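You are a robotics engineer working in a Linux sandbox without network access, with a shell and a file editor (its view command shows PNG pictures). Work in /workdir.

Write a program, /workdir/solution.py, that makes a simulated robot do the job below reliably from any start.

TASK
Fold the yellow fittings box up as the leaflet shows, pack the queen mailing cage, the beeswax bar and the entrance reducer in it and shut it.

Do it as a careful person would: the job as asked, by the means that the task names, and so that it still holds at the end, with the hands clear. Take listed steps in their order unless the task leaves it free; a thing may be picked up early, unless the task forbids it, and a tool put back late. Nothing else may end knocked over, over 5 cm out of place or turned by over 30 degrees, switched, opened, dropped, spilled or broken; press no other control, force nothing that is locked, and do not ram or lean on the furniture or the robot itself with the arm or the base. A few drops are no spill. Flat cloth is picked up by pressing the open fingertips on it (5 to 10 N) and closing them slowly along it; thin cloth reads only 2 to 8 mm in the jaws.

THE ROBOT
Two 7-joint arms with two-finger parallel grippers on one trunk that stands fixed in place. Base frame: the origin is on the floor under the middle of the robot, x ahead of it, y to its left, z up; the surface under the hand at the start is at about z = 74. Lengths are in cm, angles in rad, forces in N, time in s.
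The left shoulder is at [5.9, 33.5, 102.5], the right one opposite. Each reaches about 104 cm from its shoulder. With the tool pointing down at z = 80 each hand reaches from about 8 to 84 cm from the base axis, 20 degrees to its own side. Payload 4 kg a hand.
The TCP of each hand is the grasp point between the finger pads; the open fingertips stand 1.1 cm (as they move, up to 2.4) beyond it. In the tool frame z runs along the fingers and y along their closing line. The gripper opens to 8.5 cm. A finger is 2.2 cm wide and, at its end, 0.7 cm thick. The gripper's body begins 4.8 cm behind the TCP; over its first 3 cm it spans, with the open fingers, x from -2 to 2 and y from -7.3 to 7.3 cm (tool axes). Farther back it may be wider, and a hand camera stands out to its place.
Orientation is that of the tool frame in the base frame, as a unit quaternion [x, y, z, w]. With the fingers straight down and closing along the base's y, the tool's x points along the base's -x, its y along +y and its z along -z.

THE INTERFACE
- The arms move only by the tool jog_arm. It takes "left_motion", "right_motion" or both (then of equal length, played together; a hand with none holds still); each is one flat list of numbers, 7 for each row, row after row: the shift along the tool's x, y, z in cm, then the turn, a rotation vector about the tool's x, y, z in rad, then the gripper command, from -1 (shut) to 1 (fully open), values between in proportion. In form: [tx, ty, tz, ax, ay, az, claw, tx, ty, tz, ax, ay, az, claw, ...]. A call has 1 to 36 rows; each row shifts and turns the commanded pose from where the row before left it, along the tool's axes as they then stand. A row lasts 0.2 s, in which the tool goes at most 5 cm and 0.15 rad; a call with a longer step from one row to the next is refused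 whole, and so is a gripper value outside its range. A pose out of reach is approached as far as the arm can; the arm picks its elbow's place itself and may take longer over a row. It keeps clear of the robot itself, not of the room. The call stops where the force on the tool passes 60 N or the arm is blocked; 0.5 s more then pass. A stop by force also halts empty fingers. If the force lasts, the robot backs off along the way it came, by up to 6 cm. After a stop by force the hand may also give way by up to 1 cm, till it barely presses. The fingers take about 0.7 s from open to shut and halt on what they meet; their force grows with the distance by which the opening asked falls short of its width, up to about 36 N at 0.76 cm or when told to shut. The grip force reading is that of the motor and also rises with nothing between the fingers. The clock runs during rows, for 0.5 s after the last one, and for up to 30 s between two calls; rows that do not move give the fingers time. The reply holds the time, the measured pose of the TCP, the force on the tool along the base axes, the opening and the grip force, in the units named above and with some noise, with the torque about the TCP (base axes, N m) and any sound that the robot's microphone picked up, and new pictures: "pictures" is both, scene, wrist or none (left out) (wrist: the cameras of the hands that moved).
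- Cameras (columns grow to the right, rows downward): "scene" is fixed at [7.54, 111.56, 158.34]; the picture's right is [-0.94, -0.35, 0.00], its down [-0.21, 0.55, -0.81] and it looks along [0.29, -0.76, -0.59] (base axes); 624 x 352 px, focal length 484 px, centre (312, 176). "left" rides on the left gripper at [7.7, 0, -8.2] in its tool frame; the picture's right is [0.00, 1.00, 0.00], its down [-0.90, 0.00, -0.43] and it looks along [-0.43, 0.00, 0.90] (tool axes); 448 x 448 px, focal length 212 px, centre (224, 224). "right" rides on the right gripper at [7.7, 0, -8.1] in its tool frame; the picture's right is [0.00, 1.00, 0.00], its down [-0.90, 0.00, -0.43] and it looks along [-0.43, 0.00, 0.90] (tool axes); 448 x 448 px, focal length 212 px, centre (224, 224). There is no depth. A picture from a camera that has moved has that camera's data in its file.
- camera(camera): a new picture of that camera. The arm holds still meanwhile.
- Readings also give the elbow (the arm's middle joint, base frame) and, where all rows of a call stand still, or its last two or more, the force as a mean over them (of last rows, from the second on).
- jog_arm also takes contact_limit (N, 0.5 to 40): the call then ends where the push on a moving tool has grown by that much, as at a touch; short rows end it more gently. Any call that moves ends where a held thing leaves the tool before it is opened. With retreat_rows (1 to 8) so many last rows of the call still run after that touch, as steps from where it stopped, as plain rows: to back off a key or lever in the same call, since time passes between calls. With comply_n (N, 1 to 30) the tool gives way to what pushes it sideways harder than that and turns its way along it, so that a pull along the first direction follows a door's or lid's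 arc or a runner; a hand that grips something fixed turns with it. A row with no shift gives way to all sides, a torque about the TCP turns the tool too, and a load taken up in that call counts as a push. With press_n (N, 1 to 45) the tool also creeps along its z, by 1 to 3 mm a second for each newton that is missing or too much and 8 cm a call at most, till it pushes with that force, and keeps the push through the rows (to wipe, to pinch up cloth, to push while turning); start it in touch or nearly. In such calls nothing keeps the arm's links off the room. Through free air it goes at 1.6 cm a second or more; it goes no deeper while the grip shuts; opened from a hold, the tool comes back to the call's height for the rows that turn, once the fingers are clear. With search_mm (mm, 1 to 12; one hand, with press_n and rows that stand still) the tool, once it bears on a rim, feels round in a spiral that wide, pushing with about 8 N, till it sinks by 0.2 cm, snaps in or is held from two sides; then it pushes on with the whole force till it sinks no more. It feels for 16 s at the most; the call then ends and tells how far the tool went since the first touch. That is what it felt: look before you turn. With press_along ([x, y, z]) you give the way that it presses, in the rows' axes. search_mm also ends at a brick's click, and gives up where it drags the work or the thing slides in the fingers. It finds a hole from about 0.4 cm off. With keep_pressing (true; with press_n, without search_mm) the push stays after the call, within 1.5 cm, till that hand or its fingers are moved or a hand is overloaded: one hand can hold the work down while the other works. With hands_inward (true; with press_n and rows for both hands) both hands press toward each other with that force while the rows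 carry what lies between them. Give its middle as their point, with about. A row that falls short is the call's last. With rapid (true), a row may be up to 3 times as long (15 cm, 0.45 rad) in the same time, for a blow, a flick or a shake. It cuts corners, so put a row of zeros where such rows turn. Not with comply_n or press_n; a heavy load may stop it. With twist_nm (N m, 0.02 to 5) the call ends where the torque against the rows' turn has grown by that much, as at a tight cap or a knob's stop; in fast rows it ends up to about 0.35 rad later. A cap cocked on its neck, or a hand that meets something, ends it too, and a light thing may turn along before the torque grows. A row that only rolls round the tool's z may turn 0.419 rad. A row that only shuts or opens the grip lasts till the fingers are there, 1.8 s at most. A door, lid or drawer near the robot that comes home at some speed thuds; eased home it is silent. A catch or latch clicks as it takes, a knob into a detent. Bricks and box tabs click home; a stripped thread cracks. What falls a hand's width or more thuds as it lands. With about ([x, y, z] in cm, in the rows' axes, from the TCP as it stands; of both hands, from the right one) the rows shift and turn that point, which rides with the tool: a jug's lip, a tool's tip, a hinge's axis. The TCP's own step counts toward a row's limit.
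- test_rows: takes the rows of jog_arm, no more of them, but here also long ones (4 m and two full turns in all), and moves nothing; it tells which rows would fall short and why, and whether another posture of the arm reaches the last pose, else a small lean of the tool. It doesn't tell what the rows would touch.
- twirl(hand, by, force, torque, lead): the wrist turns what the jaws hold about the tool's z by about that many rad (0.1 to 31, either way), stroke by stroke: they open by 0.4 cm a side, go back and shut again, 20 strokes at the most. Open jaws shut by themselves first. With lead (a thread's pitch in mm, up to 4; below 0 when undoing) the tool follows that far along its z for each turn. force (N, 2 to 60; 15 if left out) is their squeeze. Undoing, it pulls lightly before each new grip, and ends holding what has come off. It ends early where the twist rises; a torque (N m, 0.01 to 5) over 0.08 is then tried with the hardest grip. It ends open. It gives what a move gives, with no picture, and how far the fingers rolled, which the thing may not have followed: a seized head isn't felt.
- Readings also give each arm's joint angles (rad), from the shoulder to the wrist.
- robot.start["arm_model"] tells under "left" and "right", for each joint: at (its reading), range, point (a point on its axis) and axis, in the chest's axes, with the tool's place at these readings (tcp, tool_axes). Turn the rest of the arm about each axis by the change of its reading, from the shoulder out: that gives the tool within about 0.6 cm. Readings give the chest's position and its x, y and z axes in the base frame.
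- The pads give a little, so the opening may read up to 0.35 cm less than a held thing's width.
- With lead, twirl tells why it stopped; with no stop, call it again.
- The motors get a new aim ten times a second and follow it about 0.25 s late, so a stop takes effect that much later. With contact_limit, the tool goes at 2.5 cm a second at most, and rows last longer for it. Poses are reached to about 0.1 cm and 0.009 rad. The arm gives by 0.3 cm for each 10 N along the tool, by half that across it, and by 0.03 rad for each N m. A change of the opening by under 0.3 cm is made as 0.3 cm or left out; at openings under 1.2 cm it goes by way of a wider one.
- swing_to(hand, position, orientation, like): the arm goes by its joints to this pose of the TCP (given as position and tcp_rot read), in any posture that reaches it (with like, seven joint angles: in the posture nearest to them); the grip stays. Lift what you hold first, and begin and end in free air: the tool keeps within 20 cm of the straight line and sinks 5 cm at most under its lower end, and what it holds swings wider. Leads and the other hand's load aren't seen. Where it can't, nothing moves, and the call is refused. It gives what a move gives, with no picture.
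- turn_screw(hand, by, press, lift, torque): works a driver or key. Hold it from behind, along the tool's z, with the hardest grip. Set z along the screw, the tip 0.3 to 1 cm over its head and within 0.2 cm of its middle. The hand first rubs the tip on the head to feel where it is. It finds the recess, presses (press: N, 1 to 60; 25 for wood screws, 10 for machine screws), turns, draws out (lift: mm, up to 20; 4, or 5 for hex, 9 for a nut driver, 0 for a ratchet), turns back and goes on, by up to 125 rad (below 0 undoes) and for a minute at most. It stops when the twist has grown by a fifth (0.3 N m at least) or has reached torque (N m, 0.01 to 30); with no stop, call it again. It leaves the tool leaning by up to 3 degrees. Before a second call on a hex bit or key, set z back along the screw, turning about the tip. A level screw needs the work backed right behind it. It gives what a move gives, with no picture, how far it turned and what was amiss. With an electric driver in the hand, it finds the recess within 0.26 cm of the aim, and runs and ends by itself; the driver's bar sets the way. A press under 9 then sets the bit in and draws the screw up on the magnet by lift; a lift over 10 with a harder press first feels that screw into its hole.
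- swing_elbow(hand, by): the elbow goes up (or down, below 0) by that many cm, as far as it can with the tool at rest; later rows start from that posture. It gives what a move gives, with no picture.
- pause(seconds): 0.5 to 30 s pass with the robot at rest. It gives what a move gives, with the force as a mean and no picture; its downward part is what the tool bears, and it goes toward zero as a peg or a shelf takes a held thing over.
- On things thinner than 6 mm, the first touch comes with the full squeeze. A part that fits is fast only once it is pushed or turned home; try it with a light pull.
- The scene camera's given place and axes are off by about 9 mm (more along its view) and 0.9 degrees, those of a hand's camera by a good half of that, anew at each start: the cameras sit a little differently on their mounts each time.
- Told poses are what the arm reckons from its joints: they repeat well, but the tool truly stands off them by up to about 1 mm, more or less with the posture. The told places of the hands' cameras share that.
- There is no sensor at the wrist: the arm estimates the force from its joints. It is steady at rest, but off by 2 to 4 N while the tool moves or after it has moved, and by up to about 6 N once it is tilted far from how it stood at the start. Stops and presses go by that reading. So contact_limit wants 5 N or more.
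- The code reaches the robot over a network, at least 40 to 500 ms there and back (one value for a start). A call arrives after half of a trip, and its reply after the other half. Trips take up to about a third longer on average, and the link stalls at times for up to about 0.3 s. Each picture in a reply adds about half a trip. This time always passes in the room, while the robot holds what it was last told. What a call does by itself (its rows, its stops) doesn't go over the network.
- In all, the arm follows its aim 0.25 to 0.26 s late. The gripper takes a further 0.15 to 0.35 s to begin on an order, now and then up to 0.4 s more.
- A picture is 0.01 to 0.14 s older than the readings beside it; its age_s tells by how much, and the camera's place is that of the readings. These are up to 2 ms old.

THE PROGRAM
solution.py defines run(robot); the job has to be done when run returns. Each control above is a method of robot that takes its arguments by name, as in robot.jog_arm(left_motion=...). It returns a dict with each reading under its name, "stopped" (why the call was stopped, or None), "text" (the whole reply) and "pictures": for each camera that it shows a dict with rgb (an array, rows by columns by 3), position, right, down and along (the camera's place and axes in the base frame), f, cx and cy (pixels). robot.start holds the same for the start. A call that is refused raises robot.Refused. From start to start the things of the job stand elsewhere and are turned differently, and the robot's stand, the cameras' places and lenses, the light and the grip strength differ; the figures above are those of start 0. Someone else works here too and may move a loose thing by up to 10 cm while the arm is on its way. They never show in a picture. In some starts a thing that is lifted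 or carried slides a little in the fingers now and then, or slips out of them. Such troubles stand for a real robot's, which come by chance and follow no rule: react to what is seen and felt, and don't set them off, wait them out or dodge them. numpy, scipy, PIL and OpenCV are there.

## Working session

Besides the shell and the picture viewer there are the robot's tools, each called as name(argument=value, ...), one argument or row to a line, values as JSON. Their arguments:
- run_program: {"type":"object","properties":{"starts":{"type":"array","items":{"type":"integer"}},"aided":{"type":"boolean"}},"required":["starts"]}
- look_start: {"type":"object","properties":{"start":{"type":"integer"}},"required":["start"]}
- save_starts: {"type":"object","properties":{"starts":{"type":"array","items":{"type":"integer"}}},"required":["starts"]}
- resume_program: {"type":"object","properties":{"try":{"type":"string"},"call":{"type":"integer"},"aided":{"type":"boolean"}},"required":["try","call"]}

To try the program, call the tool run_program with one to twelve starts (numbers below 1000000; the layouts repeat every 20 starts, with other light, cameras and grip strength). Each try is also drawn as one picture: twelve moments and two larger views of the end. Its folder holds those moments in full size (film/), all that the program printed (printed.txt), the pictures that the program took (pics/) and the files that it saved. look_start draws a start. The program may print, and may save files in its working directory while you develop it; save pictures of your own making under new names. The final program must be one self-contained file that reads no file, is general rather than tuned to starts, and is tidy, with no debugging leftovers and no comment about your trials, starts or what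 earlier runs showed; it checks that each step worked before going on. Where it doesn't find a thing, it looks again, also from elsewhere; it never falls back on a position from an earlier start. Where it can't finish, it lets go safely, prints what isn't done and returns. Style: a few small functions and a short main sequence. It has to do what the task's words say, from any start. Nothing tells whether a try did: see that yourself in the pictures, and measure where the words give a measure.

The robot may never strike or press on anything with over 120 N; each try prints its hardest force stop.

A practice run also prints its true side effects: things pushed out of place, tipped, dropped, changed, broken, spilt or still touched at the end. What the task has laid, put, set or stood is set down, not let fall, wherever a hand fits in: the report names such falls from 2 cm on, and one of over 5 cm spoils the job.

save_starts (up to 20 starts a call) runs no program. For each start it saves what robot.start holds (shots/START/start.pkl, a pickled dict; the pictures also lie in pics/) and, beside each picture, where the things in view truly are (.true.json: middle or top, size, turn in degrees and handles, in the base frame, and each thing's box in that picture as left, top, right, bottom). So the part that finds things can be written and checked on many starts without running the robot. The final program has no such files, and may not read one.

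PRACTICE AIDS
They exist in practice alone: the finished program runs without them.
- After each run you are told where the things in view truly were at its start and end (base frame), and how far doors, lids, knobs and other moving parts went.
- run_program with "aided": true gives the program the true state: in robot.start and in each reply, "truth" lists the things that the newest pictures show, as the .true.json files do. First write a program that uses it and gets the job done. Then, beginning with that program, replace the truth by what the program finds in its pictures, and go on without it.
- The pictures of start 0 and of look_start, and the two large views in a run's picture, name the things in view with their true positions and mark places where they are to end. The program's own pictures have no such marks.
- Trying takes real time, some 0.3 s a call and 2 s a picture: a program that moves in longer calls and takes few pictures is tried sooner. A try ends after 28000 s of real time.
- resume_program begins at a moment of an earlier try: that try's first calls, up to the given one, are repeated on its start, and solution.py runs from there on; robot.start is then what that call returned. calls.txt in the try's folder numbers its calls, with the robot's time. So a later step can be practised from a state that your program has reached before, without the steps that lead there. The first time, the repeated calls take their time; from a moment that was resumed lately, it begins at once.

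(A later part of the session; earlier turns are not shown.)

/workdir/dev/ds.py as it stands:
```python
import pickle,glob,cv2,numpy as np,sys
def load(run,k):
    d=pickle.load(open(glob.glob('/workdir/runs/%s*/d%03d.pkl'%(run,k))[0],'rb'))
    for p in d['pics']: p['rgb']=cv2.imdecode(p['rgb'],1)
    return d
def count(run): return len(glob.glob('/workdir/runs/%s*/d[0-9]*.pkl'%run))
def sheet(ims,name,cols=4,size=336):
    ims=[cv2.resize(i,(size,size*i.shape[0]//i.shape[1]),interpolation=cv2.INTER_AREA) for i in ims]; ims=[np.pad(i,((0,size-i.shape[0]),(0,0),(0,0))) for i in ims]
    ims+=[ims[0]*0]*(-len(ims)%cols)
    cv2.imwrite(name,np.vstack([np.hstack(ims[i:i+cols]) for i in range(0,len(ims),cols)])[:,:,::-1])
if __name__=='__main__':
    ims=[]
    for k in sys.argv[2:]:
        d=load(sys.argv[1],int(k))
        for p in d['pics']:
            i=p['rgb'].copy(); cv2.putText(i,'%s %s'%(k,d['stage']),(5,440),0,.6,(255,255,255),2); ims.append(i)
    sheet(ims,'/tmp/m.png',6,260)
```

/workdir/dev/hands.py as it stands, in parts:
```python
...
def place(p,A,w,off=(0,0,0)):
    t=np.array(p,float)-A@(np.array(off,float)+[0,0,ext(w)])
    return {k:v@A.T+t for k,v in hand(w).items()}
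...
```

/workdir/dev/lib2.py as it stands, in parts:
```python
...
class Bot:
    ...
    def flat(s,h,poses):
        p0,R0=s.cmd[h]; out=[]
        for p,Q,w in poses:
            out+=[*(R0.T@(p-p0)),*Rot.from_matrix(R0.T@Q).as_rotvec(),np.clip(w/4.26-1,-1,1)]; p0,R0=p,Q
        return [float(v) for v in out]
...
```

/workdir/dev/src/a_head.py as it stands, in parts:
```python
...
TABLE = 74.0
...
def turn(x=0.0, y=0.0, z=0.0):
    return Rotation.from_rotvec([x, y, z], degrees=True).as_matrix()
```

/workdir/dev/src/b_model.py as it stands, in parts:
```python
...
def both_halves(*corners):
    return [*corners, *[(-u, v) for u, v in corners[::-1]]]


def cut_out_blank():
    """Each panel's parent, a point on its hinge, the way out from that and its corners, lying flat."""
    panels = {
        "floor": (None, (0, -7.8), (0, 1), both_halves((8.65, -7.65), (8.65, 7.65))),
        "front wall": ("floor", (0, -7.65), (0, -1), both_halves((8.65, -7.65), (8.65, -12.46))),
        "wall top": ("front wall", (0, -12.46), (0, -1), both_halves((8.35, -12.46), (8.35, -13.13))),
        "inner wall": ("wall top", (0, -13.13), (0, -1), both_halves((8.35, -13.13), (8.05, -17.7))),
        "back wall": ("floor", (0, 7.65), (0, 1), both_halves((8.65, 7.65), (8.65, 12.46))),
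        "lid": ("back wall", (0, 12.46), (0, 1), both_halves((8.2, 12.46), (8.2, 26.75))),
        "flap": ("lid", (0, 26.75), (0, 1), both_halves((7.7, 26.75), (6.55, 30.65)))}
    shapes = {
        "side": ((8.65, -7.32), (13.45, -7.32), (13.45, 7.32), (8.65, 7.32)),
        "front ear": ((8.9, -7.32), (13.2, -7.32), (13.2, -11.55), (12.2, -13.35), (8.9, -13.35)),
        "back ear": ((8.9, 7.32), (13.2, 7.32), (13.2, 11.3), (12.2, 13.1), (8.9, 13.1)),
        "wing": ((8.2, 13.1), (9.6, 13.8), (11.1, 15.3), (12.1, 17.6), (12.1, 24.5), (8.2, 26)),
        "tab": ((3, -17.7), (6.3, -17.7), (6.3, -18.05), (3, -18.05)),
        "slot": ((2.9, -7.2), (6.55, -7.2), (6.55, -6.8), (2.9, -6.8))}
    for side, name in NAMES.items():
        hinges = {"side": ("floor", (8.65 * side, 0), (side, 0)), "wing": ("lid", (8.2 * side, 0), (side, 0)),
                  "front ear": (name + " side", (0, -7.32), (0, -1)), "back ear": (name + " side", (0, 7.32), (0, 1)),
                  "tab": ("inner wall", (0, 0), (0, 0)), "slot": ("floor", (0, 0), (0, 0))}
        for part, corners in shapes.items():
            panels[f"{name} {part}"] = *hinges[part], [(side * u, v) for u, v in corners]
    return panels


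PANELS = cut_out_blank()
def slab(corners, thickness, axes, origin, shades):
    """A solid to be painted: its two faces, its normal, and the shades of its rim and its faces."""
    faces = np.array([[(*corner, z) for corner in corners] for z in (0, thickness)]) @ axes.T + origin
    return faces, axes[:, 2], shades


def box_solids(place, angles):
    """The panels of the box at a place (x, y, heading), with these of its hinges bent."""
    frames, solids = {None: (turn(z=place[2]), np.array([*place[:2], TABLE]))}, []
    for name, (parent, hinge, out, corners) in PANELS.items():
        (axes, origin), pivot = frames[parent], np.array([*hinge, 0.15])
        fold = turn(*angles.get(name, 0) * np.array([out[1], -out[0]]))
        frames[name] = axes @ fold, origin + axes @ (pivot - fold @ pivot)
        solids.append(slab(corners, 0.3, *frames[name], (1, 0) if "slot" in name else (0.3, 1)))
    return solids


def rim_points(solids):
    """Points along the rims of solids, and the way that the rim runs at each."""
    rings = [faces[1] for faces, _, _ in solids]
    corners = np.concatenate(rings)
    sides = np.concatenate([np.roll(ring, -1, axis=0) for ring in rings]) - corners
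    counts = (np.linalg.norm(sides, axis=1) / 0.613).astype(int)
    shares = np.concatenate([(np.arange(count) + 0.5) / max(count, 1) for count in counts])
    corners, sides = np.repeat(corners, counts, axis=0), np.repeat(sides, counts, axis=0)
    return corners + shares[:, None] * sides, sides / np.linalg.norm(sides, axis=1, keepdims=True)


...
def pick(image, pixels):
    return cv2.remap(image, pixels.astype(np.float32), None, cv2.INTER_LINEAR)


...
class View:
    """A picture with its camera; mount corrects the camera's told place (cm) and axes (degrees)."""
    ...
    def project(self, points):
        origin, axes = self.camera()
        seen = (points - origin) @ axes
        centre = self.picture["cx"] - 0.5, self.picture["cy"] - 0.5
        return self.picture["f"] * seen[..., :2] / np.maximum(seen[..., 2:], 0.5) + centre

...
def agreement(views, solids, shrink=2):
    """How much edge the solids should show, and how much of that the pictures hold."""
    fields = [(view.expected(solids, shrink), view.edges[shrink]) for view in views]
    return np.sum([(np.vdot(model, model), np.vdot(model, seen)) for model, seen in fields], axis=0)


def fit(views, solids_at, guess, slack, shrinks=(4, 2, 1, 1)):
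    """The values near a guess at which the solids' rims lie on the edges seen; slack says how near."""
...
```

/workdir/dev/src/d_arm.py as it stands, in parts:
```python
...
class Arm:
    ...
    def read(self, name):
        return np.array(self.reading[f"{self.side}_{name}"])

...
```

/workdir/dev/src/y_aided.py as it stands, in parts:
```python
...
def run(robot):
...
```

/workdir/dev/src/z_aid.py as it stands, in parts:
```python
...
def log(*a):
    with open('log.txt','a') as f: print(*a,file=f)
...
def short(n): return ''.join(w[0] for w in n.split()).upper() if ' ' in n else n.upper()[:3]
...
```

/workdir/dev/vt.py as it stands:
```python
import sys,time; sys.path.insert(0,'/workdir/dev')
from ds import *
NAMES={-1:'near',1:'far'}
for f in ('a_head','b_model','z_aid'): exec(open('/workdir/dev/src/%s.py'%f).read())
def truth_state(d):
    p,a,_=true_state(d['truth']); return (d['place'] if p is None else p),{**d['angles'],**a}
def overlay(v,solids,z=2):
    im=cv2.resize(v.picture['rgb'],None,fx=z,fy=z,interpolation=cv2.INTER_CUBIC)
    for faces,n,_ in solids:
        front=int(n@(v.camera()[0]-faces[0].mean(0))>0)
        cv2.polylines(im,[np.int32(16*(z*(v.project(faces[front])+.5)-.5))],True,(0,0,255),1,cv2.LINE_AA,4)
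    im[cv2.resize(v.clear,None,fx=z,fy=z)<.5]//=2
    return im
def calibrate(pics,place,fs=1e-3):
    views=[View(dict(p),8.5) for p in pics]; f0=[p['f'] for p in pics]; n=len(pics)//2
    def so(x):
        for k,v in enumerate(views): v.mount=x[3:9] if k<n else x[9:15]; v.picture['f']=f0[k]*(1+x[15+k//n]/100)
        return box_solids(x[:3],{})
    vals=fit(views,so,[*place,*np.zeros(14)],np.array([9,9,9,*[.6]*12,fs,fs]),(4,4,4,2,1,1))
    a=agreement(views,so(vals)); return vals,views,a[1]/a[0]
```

```bash
cd /workdir; python3 - <<'E'
import pickle
for k in range(0,20,2):
    s=pickle.load(open('shots/%d/start.pkl'%k,'rb'))
    print(k,[(c,p['f'],p['cx'],p['cy']) for c,p in s['pictures'].items()],s['pictures']['scene']['position'])
print(s['pictures']['left'].keys())
E
```

```text
0 [('scene', 483.6, 312.0, 176.0), ('right', 212.1, 224.0, 224.0), ('left', 212.1, 224.0, 224.0)] [  7.54 111.56 158.34]
2 [('scene', 401.5, 312.0, 176.0), ('right', 212.1, 224.0, 224.0), ('left', 212.1, 224.0, 224.0)] [ 21.19 -28.17 163.04]
4 [('scene', 479.2, 312.0, 176.0), ('right', 212.1, 224.0, 224.0), ('left', 212.1, 224.0, 224.0)] [  3.76 -40.8  150.84]
6 [('scene', 377.5, 312.0, 176.0), ('right', 212.1, 224.0, 224.0), ('left', 212.1, 224.0, 224.0)] [  9.91  82.53 142.49]
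8 [('scene', 427.7, 312.0, 176.0), ('right', 212.1, 224.0, 224.0), ('left', 212.1, 224.0, 224.0)] [ 33.67  79.9  132.73]
10 [('scene', 483.6, 312.0, 176.0), ('right', 212.1, 224.0, 224.0), ('left', 212.1, 224.0, 224.0)] [ 10.32  57.98 141.97]
12 [('scene', 308.2, 312.0, 176.0), ('right', 212.1, 224.0, 224.0), ('left', 212.1, 224.0, 224.0)] [ 20.28   2.07 175.01]
14 [('scene', 483.6, 312.0, 176.0), ('right', 212.1, 224.0, 224.0), ('left', 212.1, 224.0, 224.0)] [ -3.92 102.3  159.35]
16 [('scene', 476.1, 312.0, 176.0), ('right', 212.1, 224.0, 224.0), ('left', 212.1, 224.0, 224.0)] [ 10.99 -42.52 147.99]
18 [('scene', 468.7, 312.0, 176.0), ('right', 212.1, 224.0, 224.0), ('left', 212.1, 224.0, 224.0)] [  1.33 -39.73 146.35]
dict_keys(['position', 'right', 'down', 'along', 'f', 'cx', 'cy', 'age_s', 'rgb'])
```

```bash
cd /workdir; python3 - <<'E'
p='dev/src/b_model.py'; s=open(p).read()
for a,b in [('"floor": (None, (0, -7.8), (0, 1),','"floor": (None, (0, 0), (0, 0),'),
('both_halves((8.65, -7.65), (8.65, -12.46))','both_halves((8.75, -7.65), (8.75, -12.46))'),
('((8.9, -7.32), (13.2, -7.32), (13.2, -11.55), (12.2, -13.35), (8.9, -13.35))','((9.0, -7.32), (13.2, -7.32), (13.2, -11.5), (12.2, -13.33), (9.0, -13.33))'),
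('((8.9, 7.32), (13.2, 7.32), (13.2, 11.3), (12.2, 13.1), (8.9, 13.1))','((8.95, 7.32), (13.2, 7.32), (13.2, 11.1), (12.2, 12.85), (8.95, 12.85))'),
('((8.2, 13.1), (9.6, 13.8), (11.1, 15.3), (12.1, 17.6), (12.1, 24.5), (8.2, 26))','((8.2, 13), (9.65, 13.7), (11.15, 15.25), (12.15, 17.6), (12.15, 24.5), (8.2, 26.05))'),
('(6.3, -18.05), (3, -18.05)','(6.3, -18), (3, -18)')]:
    assert a in s,a; s=s.replace(a,b)
i=s.index('def box_solids'); j=s.index('def rim_points')
s=s[:i]+'''def box_solids(place, angles, flat="floor"):
    """The panels of the box at a place (x, y, heading), with these hinges bent and one panel lying flat."""
    frames = {None: (np.eye(3), np.zeros(3))}
    for name, (parent, hinge, out, _) in PANELS.items():
        (axes, origin), pivot = frames[parent], np.array([*hinge, 0.15])
        fold = turn(*angles.get(name, 0) * np.array([out[1], -out[0]]))
        frames[name] = axes @ fold, origin + axes @ (pivot - fold @ pivot)
    lie = turn(z=place[2]) @ frames[flat][0].T
    start = [*place[:2], TABLE] - lie @ frames[flat][1]
    return [slab(corners, 0.3, lie @ frames[name][0], start + lie @ frames[name][1],
                 (1, 0) if "slot" in name else (0.3, 1)) for name, (*_, corners) in PANELS.items()]


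'''+s[j:]
open(p,'w').write(s)
E
cat > dev/src/c_box.py <<'E'
class Box:
    """Where the box stands and how far its hinges are bent."""

    def __init__(self):
        self.place, self.angles, self.flat = None, {}, "floor"

    def solids(self, place=None, angles=()):
        return box_solids(self.place if place is None else place, {**self.angles, **dict(angles)}, self.flat)

    def scan(self, views, panel):
        """Try a panel at all of its angles and keep the one that the pictures bear out best."""
        def score(angle):
            expected, found = agreement(views, self.solids(angles={panel: angle}))
            return found - 0.3 * expected

        self.angles[panel] = max(range(-48 if "ear" in panel else 0, 133, 4), key=score)

    def settle(self, views, panels=()):
        """Fit the place and the bent hinges. Tells what share of the box's edges is then seen."""
        names = list(self.angles)
        values = fit(views, lambda trial: self.solids(trial[:3], zip(names, trial[3:])),
                     [*self.place, *self.angles.values()],
                     np.array([1, 1, 2, *[4 if name in panels else 1 for name in names]]))
        expected, found = agreement(views, self.solids(values[:3], zip(names, values[3:])))
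        self.place = values[:3]
        self.angles.update((name, angle) for name, angle in zip(names, values[3:]) if name in panels)
        return found / max(expected, 300)
E
cat >> dev/vt.py <<'E'
exec(open('/workdir/dev/src/c_box.py').read())
def mounts(run):
    d=load(run,1); s=truth_state(d)[0]; views=[View(dict(p),8.5) for p in d['pics']]; n=len(views)//2
    def so(x):
        for k,v in enumerate(views): v.mount=x[:6] if k<n else x[6:]
        return box_solids(s,{})
    x=fit(views,so,np.zeros(12),np.full(12,.6),(4,4,4,2,1,1)); return {'right':x[:6],'left':x[6:]}
def views_of(d,M): return [View(p,d['hands'][h][6],M[h]) for p,h in zip(d['pics'],('left','right'))]
def track(run,ks=None,show=False):
    M=mounts(run); rs=np.random.RandomState(0); ims=[]; E=[]
    for k in ks or range(2,count(run)+1):
        d=load(run,k)
        if d['kind']!='look': continue
        P,A=truth_state(d); b=Box(); b.place=P+rs.randn(3)*[.3,.3,.7]; b.angles={n:a for n,a in d['angles'].items() if abs(a)>.9}; b.flat='lid' if d['pinned'] else 'floor'
        V=views_of(d,M); t=time.time(); q=b.settle(V)
        if d['panels']:
            for p in d['panels']: b.scan(V,p)
            q=b.settle(V,d['panels'])
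        e=b.place-P; E.append(e); ae=[b.angles[p]-A[p] for p in d['panels']]
        if ks or (abs(e)>[.15,.15,.5]).any() or q<.5 or max(map(abs,ae+[0]))>3.5: print(run[4:],k,d['stage'][:9],e,'q %.2f'%q,' '.join('%s %.0f/%.0f'%(short(p),b.angles[p],A[p]) for p in d['panels']))
        if show: ims+=[overlay(v,b.solids()) for v in V]
    print(run,'rms',np.sqrt(np.mean(np.square(E),0)),'t %.1f'%(time.time()-t))
    if show: sheet(ims,'/tmp/m.png',4,448)
E
export OMP_NUM_THREADS=1 OPENBLAS_NUM_THREADS=1; for r in 048_start10 048_start16; do python3 -c "
exec(open('/workdir/dev/vt.py').read()); track('$r')" > /tmp/o_$r.txt 2>&1 & done; wait; cat /tmp/o_048_start1[06].txt
```

```text
start10 36 back ears [-0.06  0.06  0.04] q 0.65 NBE -0/84
start10 39 raise [ 0.29 -0.03 -0.49] q 0.39 BW 37/36
start10 55 crease [-0.03  0.05 -0.07] q 0.81 NW 107/90
start10 56 stand [ 0.33 -0.29  0.58] q 0.65 
start10 57 stand [ 0.17  0.98 -0.24] q 0.38 BW 38/36
start10 60 pack quee [ 0.1   0.27 -0.08] q 0.63 
start10 65 pack bees [0.14 0.29 0.09] q 0.60 
start10 70 pack entr [0.49 0.35 0.12] q 0.44 
start10 71 shut [ 0.15 -0.11  0.34] q 0.69 
start10 72 shut [ 0.27  0.03 -0.92] q 0.55 
start10 74 shut [ 0.12  0.15 -0.11] q 0.87 LID 93/95
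start10 75 shut [ 0.13  0.16 -0.11] q 0.86 LID 94/95
048_start10 rms [0.12 0.16 0.21] t 2.5
start16 31 roll [ 0.05 -0.12  0.06] q 0.79 FW -1/0 WT 13/9
start16 35 back ears [-0.08  0.15  0.23] q 0.82 
start16 36 back ears [-0.    0.25  0.53] q 0.73 
start16 39 back ears [-0.06  0.16  0.39] q 0.68 FBE 85/85
start16 40 raise [0.18 0.33 0.26] q 0.62 BW 38/36
start16 50 crease [0.15 0.06 0.36] q 0.86 FW 80/90
start16 54 crease [ 0.03 -0.02  0.24] q 0.85 NW 35/23
start16 56 crease [ 0.   -0.02  0.17] q 0.82 NW 98/90
start16 57 stand [0.41 0.23 0.41] q 0.70 
start16 58 stand [1.24 0.58 0.79] q 0.20 BW 121/36
start16 61 pack quee [0.31 0.22 0.33] q 0.57 
start16 64 pack bees [-0.01  0.19 -0.33] q 0.69 
start16 67 pack entr [-0.01  0.42 -0.44] q 0.72 
048_start16 rms [0.19 0.14 0.25] t 2.8
```

```bash
cd /workdir; export OMP_NUM_THREADS=1 OPENBLAS_NUM_THREADS=1; python3 -c "
exec(open('/workdir/dev/vt.py').read()); track('048_start10',[36,55,56,60,71,72],True); print(load('048_start10',60)['angles'])"
```

```text
start10 36 back ears [-0.06  0.06  0.04] q 0.65 NBE -0/84
start10 55 crease [-0.03  0.05 -0.07] q 0.81 NW 107/90
start10 56 stand [ 0.32 -0.27  0.55] q 0.66 
start10 60 pack quee [ 0.09  0.28 -0.1 ] q 0.63 
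start10 71 shut [ 0.15 -0.11  0.32] q 0.69 
start10 72 shut [ 0.09 -0.01 -0.07] q 0.71 
048_start10 rms [0.16 0.17 0.27] t 1.3
{'near side': 89.1, 'far side': 89.1, 'near front ear': 89.6, 'far front ear': 89.6, 'near back ear': 83.9, 'far back ear': 83.4, 'front wall': 89.6, 'wall top': 86.9, 'inner wall': 93.7, 'back wall': 36, 'lid': 13.1, 'flap': 51.2, 'near wing': 89.6, 'far wing': 89.6}
```

View /tmp/m.png

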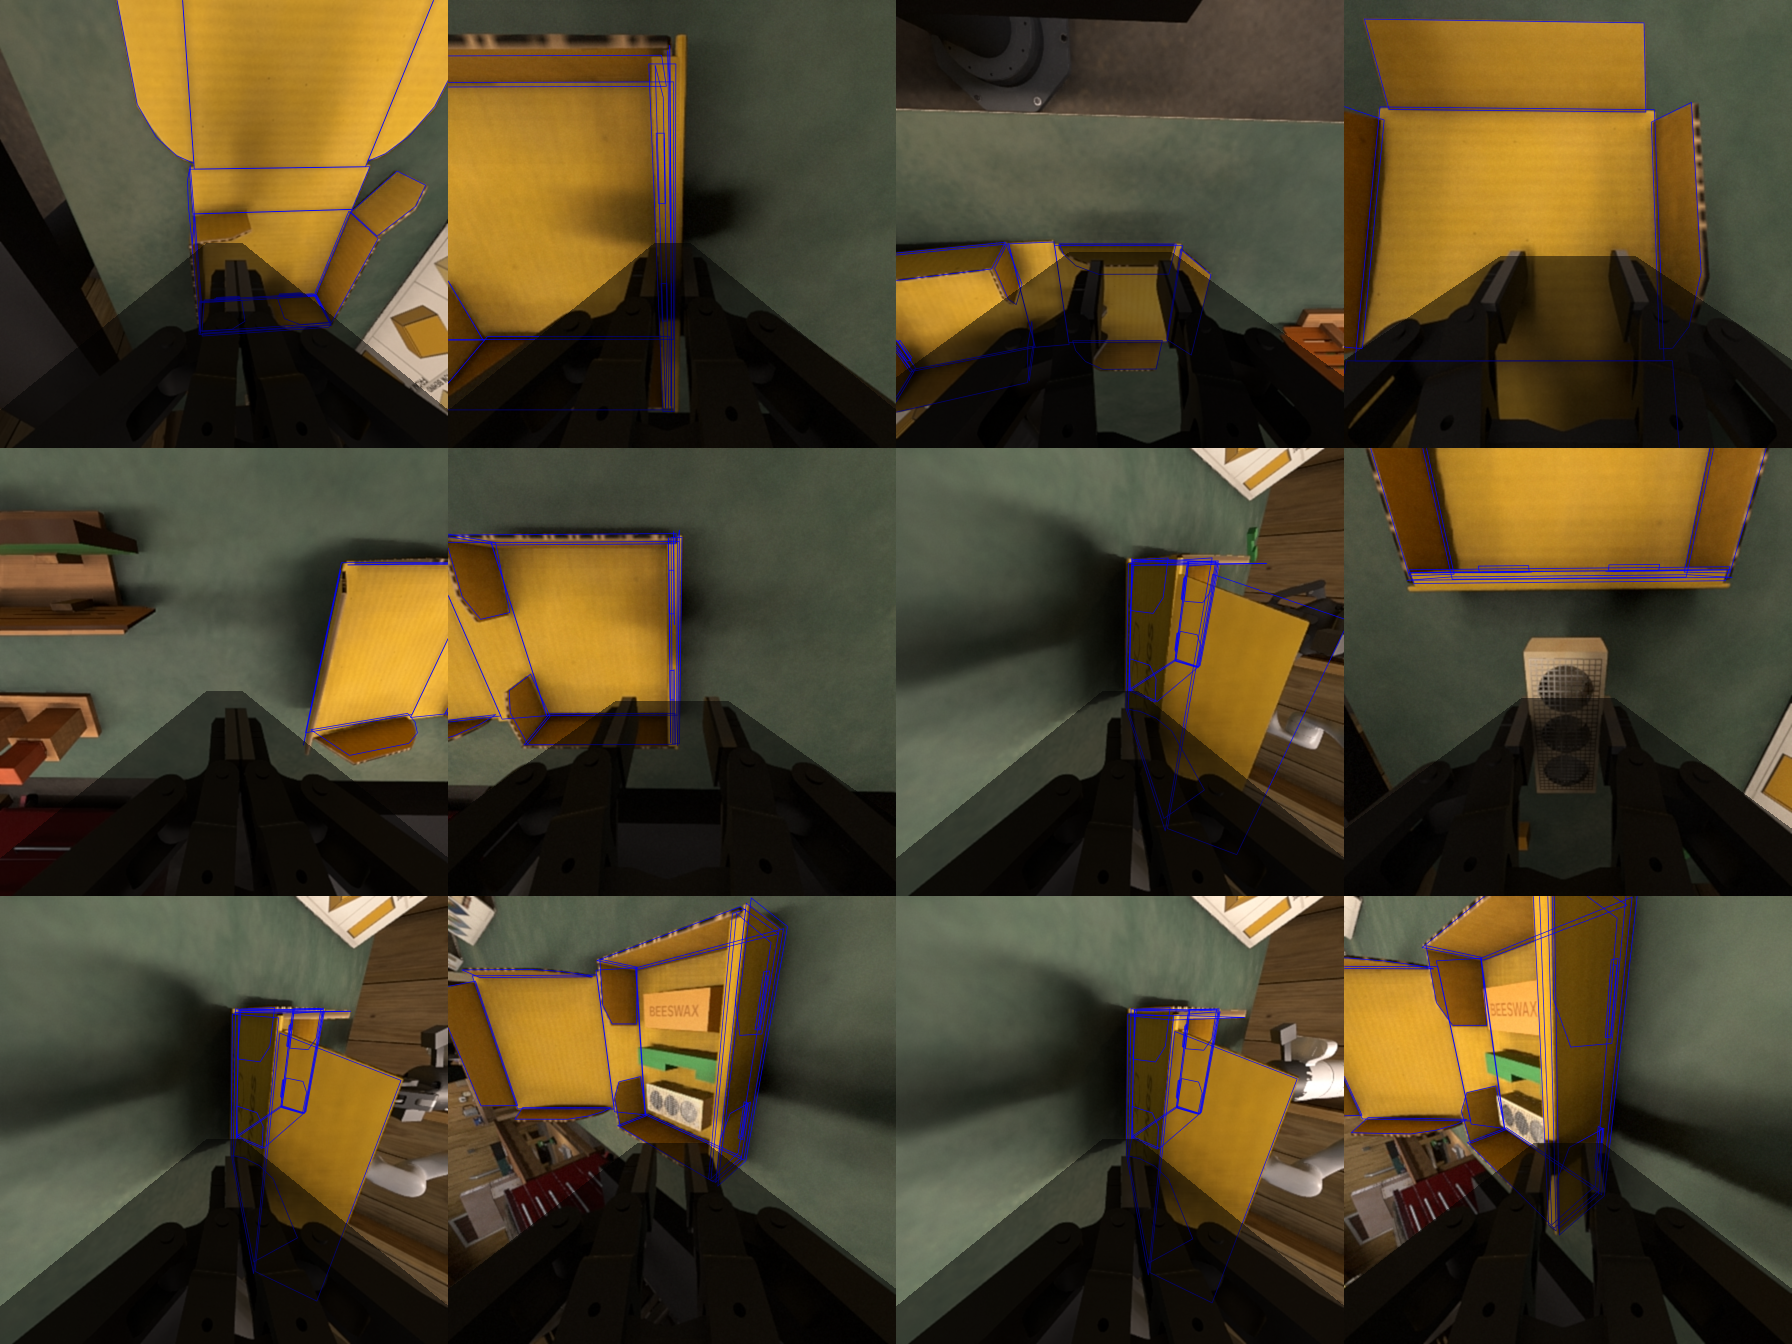

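```bash
cd /workdir; export OMP_NUM_THREADS=1; python3 - <<'E'
exec(open('/workdir/dev/vt.py').read())
import json
from collections import defaultdict
C=defaultdict(list)
for k in range(20):
    s=pickle.load(open('shots/%d/start.pkl'%k,'rb'))
    T={}
    for f in glob.glob('shots/%d/pics/*.true.json'%k):
        j=json.load(open(f)); j=j if isinstance(j,list) else j.get('things',j)
        for t in j: T[t['name']]=t
    for cam in ('left','right'):
        v=View(s['pictures'][cam],8.5); L=np.log(cv2.GaussianBlur(v.rgb,(0,0),1)+3); ch=np.dstack([L[...,0]-L[...,1],L[...,2]-L[...,1],L[...,1]])
        top=ch[:245].reshape(-1,3); m=(top[:,0]<0.03)&(top[:,0]>-.45)&(top[:,2]>3.3)
        if m.sum()>3000: C['table'].append(np.median(top[m],0))
        for n,key,dz in (('queen mailing cage','cage',.95),('beeswax bar','wax',.9),('entrance reducer','red',.95),('yellow fittings box','card',.15),('fittings box leaflet','leaf',0)):
            if n not in T: continue
            t=T[n]; pts=np.array(t['centre'])+np.array([[a,b,dz] for a in np.linspace(-3.5,3.5,15) for b in (-.5,0,.5)])@turn(z=t['yaw']).T
            if key=='cage': pts=np.array(t['centre'])+np.array([[a,b,dz] for a in np.linspace(-3.5,3.5,15) for b in (-1.3,1.3)])@turn(z=t['yaw']).T
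            px=v.project(pts)[None]
            if pick(v.clear,px).min()>.9: C[key].append(np.median(pick(ch,px)[0],0))
for k,a in C.items():
    a=np.array(a); print(k,len(a)); print(np.percentile(a,[0,10,50,90,100],axis=0).T)
E
```

```text
table 40
[[-0.15 -0.12 -0.08 -0.03  0.02]
 [-0.32 -0.26 -0.22 -0.16 -0.12]
 [ 4.29  4.35  4.69  4.96  5.39]]
card 25
[[-0.07  0.08  0.26  0.31  0.33]
 [-1.31 -1.23 -1.14 -0.8  -0.35]
 [ 4.93  5.    5.15  5.41  5.55]]
wax 23
[[-0.05  0.1   0.28  0.46  0.5 ]
 [-1.5  -1.48 -0.75 -0.39 -0.19]
 [ 4.23  4.71  5.23  5.39  5.5 ]]
cage 27
[[-0.07 -0.02  0.06  0.16  0.22]
 [-0.35 -0.31 -0.19 -0.05  0.02]
 [ 4.42  4.55  5.07  5.45  5.54]]
red 19
[[-0.62 -0.57 -0.51 -0.39 -0.28]
 [-0.74 -0.67 -0.6  -0.55 -0.45]
 [ 4.36  4.53  5.09  5.32  5.5 ]]
```

```bash
cd /workdir; python3 - <<'E'
exec(open('/workdir/dev/vt.py').read())
ims=[]
for k in range(20):
    s=pickle.load(open('shots/%d/start.pkl'%k,'rb'))
    i=s['pictures']['right']['rgb'].copy(); cv2.putText(i,str(k),(5,440),0,1,(255,255,255),2); ims.append(i)
for k in (1,3,5,9):
    ims.append(pickle.load(open('shots/%d/start.pkl'%k,'rb'))['pictures']['left']['rgb'])
sheet(ims,'/tmp/m.png',6,280)
E
```

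```text
(no output)
```

View /tmp/m.png

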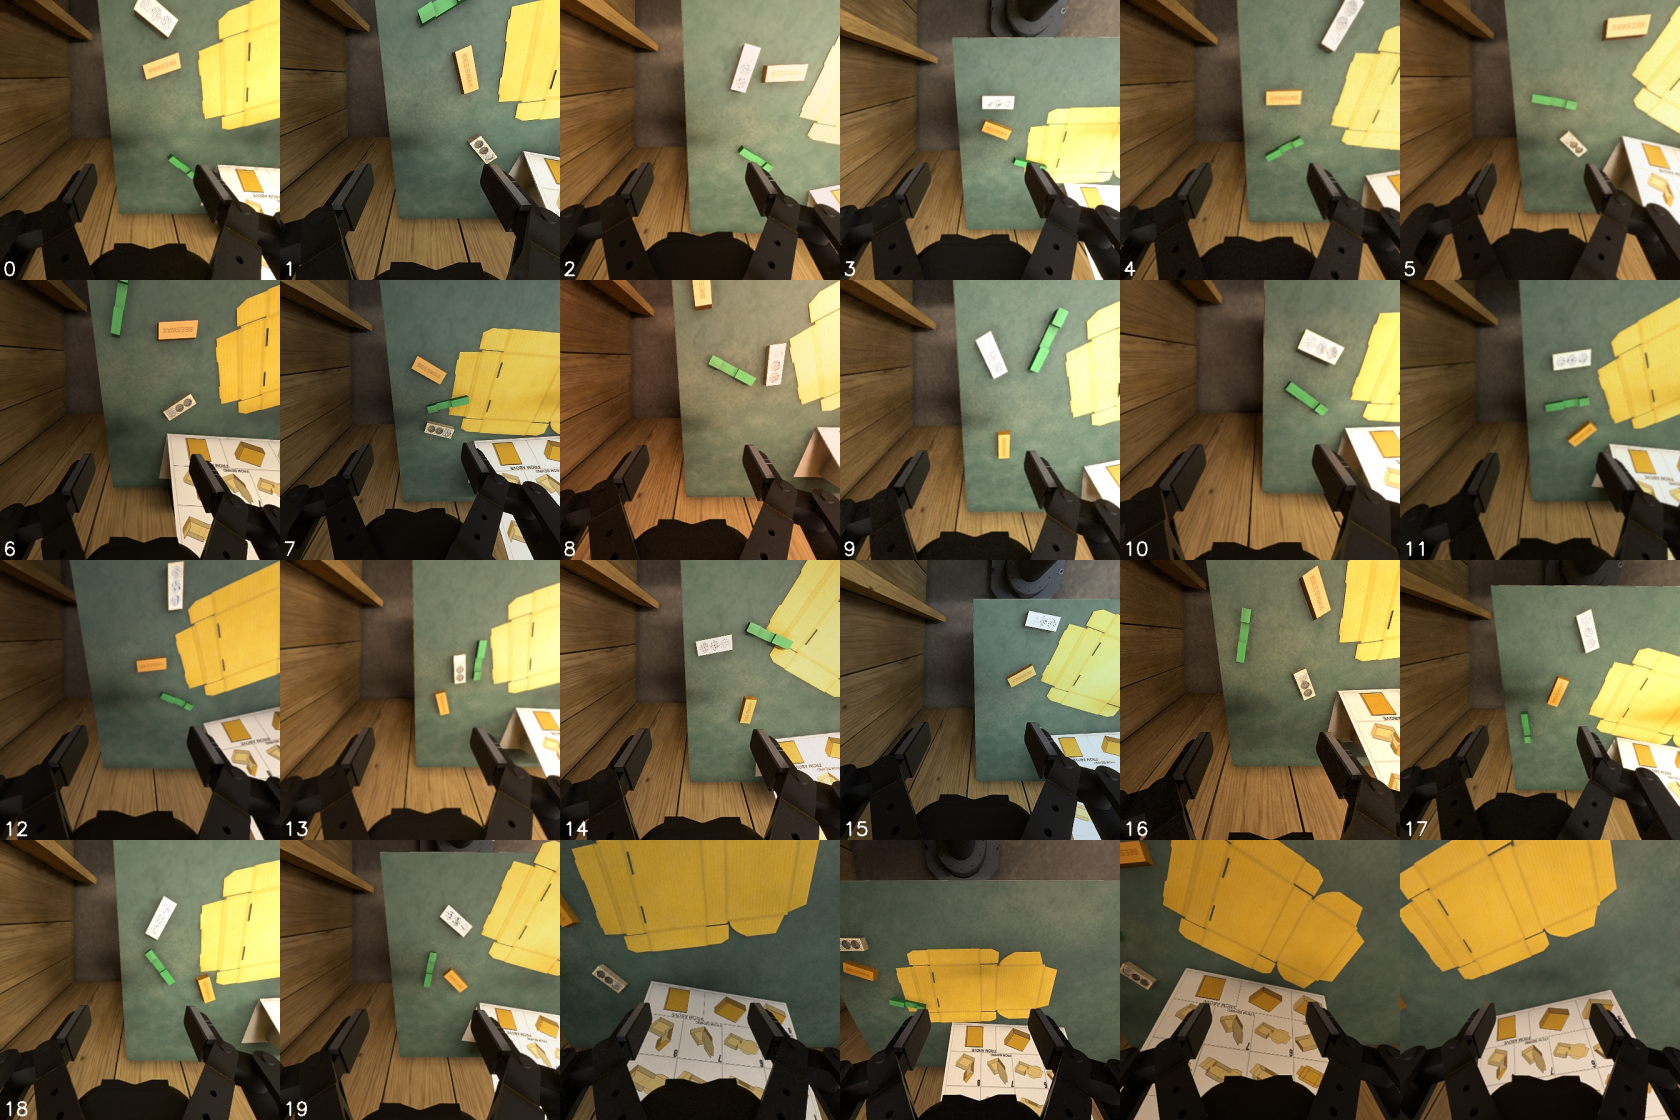

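```bash
cd /workdir; export OMP_NUM_THREADS=1; python3 - <<'E'
exec(open('/workdir/dev/vt.py').read())
ims=[]
for run in ('048_start10','048_start16','048_start7','048_start2','047_start16'):
  M=mounts(run)
  for k in range(2,count(run)+1):
    d=load(run,k)
    if d['kind']=='look' and not d['stage'].startswith(('pack e','shut')): continue
    v=View(d['pics'][-1],d['hands']['right'][6],M['right']); out=[]
    top=v.rgb[:245].reshape(-1,3); m=(top[:,0]<top[:,1]*1.03)&(top[:,1]>30); tab=np.median(top[m],0)
    for t in d['truth']:
        n=t['name']
        if n=='beeswax bar' or (n=='queen mailing cage' and k%3==0):
            pts=np.array(t['centre'])+np.array([[a,b,.9] for a in np.linspace(-3.5,3.5,15) for b in (-1.3,1.3)])@turn(z=t['yaw']).T
            px=v.project(pts)[None]
            if pick(v.clear,px).mean()>.5: out.append((n[:3],np.median(pick(v.rgb,px)[0][pick(v.clear,px)[0]>.9],0).astype(int)))
    y=top[top[:,0]-top[:,2]>90]
    if out and (k%2 or d['kind']=='look'): print(run[4:],k,d['stage'][:7],'table',tab.astype(int),out[:1],'card',np.percentile(y,70,axis=0).astype(int) if len(y)>8000 else '')
E
```

```text
start10 3 clear b table [59 64 50] [('que', array([136, 110,  79]))] card [194 143  43]
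start10 5 clear b table [ 99 105  85] [('bee', array([152,  91,  21]))] card [255 211  71]
start10 7 clear e table [58 63 49] [('bee', array([162, 104,  38]))] card [194 143  44]
start10 59 pack qu table [85 91 71] [('bee', array([195, 125,  41]))] card 
start10 61 pack be table [81 87 69] [('bee', array([196, 133,  51]))] card 
start10 63 pack be table [86 93 73] [('bee', array([234, 162,  75]))] card 
start10 71 shut table [78 84 67] [('bee', array([237, 165,  74]))] card [199 145  43]
start10 72 shut table [93 99 79] [('que', array([228, 199, 157]))] card [224 164  49]
start10 73 shut table [ 95 101  81] [('bee', array([183, 130,  25]))] card [252 191  56]
start10 74 shut table [79 85 68] [('bee', array([130,  92,  25]))] card [231 169  41]
start10 75 shut table [80 86 68] [('que', array([235, 172,  36]))] card [233 170  42]
start16 3 clear b table [79 82 61] [('que', array([238, 206, 156]))] card 
start16 5 clear b table [73 76 57] [('bee', array([146,  92,  32]))] card [233 169  51]
start16 7 clear b table [81 85 63] [('bee', array([248, 170,  78]))] card 
start16 9 clear b table [78 82 61] [('que', array([240, 206, 153]))] card 
start16 59 pack qu table [80 84 62] [('bee', array([247, 169,  81]))] card 
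start16 63 pack be table [88 91 69] [('bee', array([175, 107,  28]))] card 
start16 68 shut table [88 92 69] [('bee', array([253, 173,  79]))] card [212 150  42]
start16 69 shut table [88 91 68] [('que', array([210, 175, 130]))] card [211 150  41]
start16 70 shut table [87 90 68] [('bee', array([163, 113,  22]))] card [237 174  46]
start16 71 shut table [80 83 62] [('bee', array([155, 107,  20]))] card [233 166  36]
start16 72 shut table [81 84 63] [('que', array([237, 169,  32]))] card [236 168  36]
start7 3 clear q table [85 99 83] [('que', array([205, 193, 163]))] card [229 202  94]
start7 5 clear q table [83 96 80] [('bee', array([220, 175,  97]))] card [224 198  92]
start7 7 clear e table [83 96 80] [('bee', array([220, 174,  95]))] card [225 198  92]
start7 9 clear e table [69 81 67] [('bee', array([202, 140,  43]))] card [220 177  62]
start7 69 pack be table [105 122 103] [('bee', array([243, 197, 109]))] card 
start7 74 pack en table [ 83 101  84] [('bee', array([231, 177,  83]))] card [213 167  59]
start7 75 shut table [ 96 111  95] [('que', array([228, 222, 198]))] card [216 173  60]
start7 76 shut table [103 120 101] [('bee', array([237, 213, 140]))] card [231 190  72]
start7 77 shut table [ 97 112  95] [('bee', array([183, 140,  32]))] card [229 205  90]
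start7 78 shut table [ 99 115  98] [('que', array([253, 219,  82]))] card [253 217  82]
start7 79 shut table [ 94 110  93] [('bee', array([53, 46, 29]))] card [242 207  78]
start2 3 clear b table [126 132 102] [('que', array([255, 252, 225]))] card 
start2 5 clear b table [89 95 73] [('bee', array([151,  90,  22]))] card [251 188  60]
start2 7 clear e table [119 126  96] [('bee', array([214, 134,  32]))] card 
start16 3 clear b table [79 82 61] [('que', array([238, 208, 157]))] card 
start16 5 clear b table [73 76 57] [('bee', array([147,  95,  32]))] card [233 169  51]
start16 7 clear e table [80 83 62] [('bee', array([245, 169,  81]))] card 
start16 57 pack qu table [77 81 60] [('que', array([234, 200, 149]))] card 
start16 61 pack be table [85 88 66] [('bee', array([168, 104,  29]))] card 
start16 66 shut table [90 94 71] [('que', array([239, 210, 161]))] card [217 154  44]
start16 67 shut table [ 99 103  77] [('bee', array([253, 189,  90]))] card [235 168  47]
start16 68 shut table [101 105  79] [('bee', array([178, 110,  33]))] card 
start16 69 shut table [81 84 62] [('que', array([210, 177, 135]))] card [198 137  36]
start16 70 shut table [88 92 69] [('bee', array([160,  96,  34]))] card [214 149  40]
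```

```bash
cd /workdir; grep -n "TROUBLE" -B1 runs/048*/log.txt | cut -c1-200; awk '$1>=362 && $1<=373' runs/048_start10/moves.txt | cut -c1-100;  awk '$1>=392 && $1<=401' runs/048_start10/moves.txt | cut -c1-100; cat runs/048_start10/printed.txt | tail -3; ls runs/048_start10 | grep -v pkl
```

```text
runs/048_start10/log.txt-57-   370 STOP stopped in row 7 (right hand): the held thing left the tool; the commanded pose is now the measured one
runs/048_start10/log.txt:58:  TROUBLE stopped in row 7 (right hand): the held thing left the tool; the commanded pose is now the measured one
--
runs/048_start10/log.txt-61-   398 STOP stopped in row 8 (right hand): the held thing left the tool; the commanded pose is now the measured one
runs/048_start10/log.txt:62:  TROUBLE stopped in row 8 (right hand): the held thing left the tool; the commanded pose is now the measured one
--
runs/048_start16/log.txt-6-   29 STOP stopped in row 5 (right hand): the held thing left the tool; the commanded pose is now the measured one
runs/048_start16/log.txt:7:  TROUBLE stopped in row 5 (right hand): the held thing left the tool; the commanded pose is now the measured one
362 travel r tip [  3.33 -34.2   19.85] F [ 0. -1.  0.] w 8.52  [21.6, -17.71, 138.38] [0.806, 0.538
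364 travel r tip [ -9.89 -39.97   6.98] F [ 0. -2. -2.] w 5.92  [21.92, -25.79, 140.81] [0.456, 0.42
366 pick_up r tip [ -9.88 -39.91   2.99] F [-0. -2.  1.] w 5.92  [26.0, -25.69, 138.8] [0.374, 0.532
367 pick_up r tip [ -9.89 -39.91   0.27] F [ 0. -1.  1.] w 5.92  [28.81, -25.3, 137.01] [0.349, 0.60
368 grip r tip [ -9.85 -39.97   0.04] F [-0. -3.  6.] w 3.36  [28.6, -25.2, 137.1] [0.354, 0.604, -0
369 rise r tip [ -9.88 -39.94   7.87] F [1. 0. 0.] w 3.36  [21.69, -28.6, 141.32] [0.304, 0.4, -0.11
370 travel r tip [ -4.93 -26.83   7.83] F [-1. -1. -0.] w 2.64 touch [23.39, -18.5, 137.9] [0.719, 0
371 grip r tip [ -4.94 -26.81   8.58] F [ 1. -0. -0.] w 7.00  [23.39, -18.5, 137.9] [0.719, 0.567, 0
372 rise r tip [ -4.94 -26.84  12.  ] F [ 0. -1.  1.] w 7.00  [21.81, -19.89, 139.19] [0.719, 0.508,
373 travel r tip [  3.32 -34.2   20.07] F [1. 0. 0.] w 8.52  [22.49, -21.3, 139.4] [0.646, 0.494, 0.
392 travel r tip [ 13.79 -46.42   7.07] F [-0.  1.  0.] w 4.40  [34.5, -22.2, 131.51] [0.382, 0.803,
394 pick_up r tip [ 13.74 -46.4    3.05] F [ 0. -1. -0.] w 4.40  [36.11, -21.62, 129.59] [0.38, 0.86
395 pick_up r tip [ 13.74 -46.4    0.35] F [ 2. -0. -0.] w 4.40  [37.2, -21.57, 128.3] [0.368, 0.904
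396 grip r tip [ 13.74 -46.39   0.15] F [ 2. -0.  0.] w 1.92  [37.2, -21.57, 128.3] [0.368, 0.904, 0
397 rise r tip [ 13.68 -46.37   7.91] F [-0.  1.  1.] w 1.92  [33.99, -21.91, 131.9] [0.398, 0.791, 
398 travel r tip [  2.87 -20.94   7.8 ] F [-1. -0.  1.] w 1.32 touch [25.32, -11.49, 133.1] [0.859, 
399 grip r tip [  2.87 -20.92   8.59] F [ 0. -0.  1.] w 6.96  [25.3, -11.59, 133.1] [0.857, 0.75, 0.
400 rise r tip [  2.86 -20.92  12.06] F [ 2. -1. -0.] w 6.96  [24.31, -12.6, 134.41] [0.862, 0.703, 
401 travel r tip [  3.69 -33.97  19.96] F [ 1. -1.  0.] w 8.48  [22.3, -20.99, 139.41] [0.663, 0.497
calls.txt
film
film.png
log.txt
moves.txt
pics
printed.txt
solution.py
```

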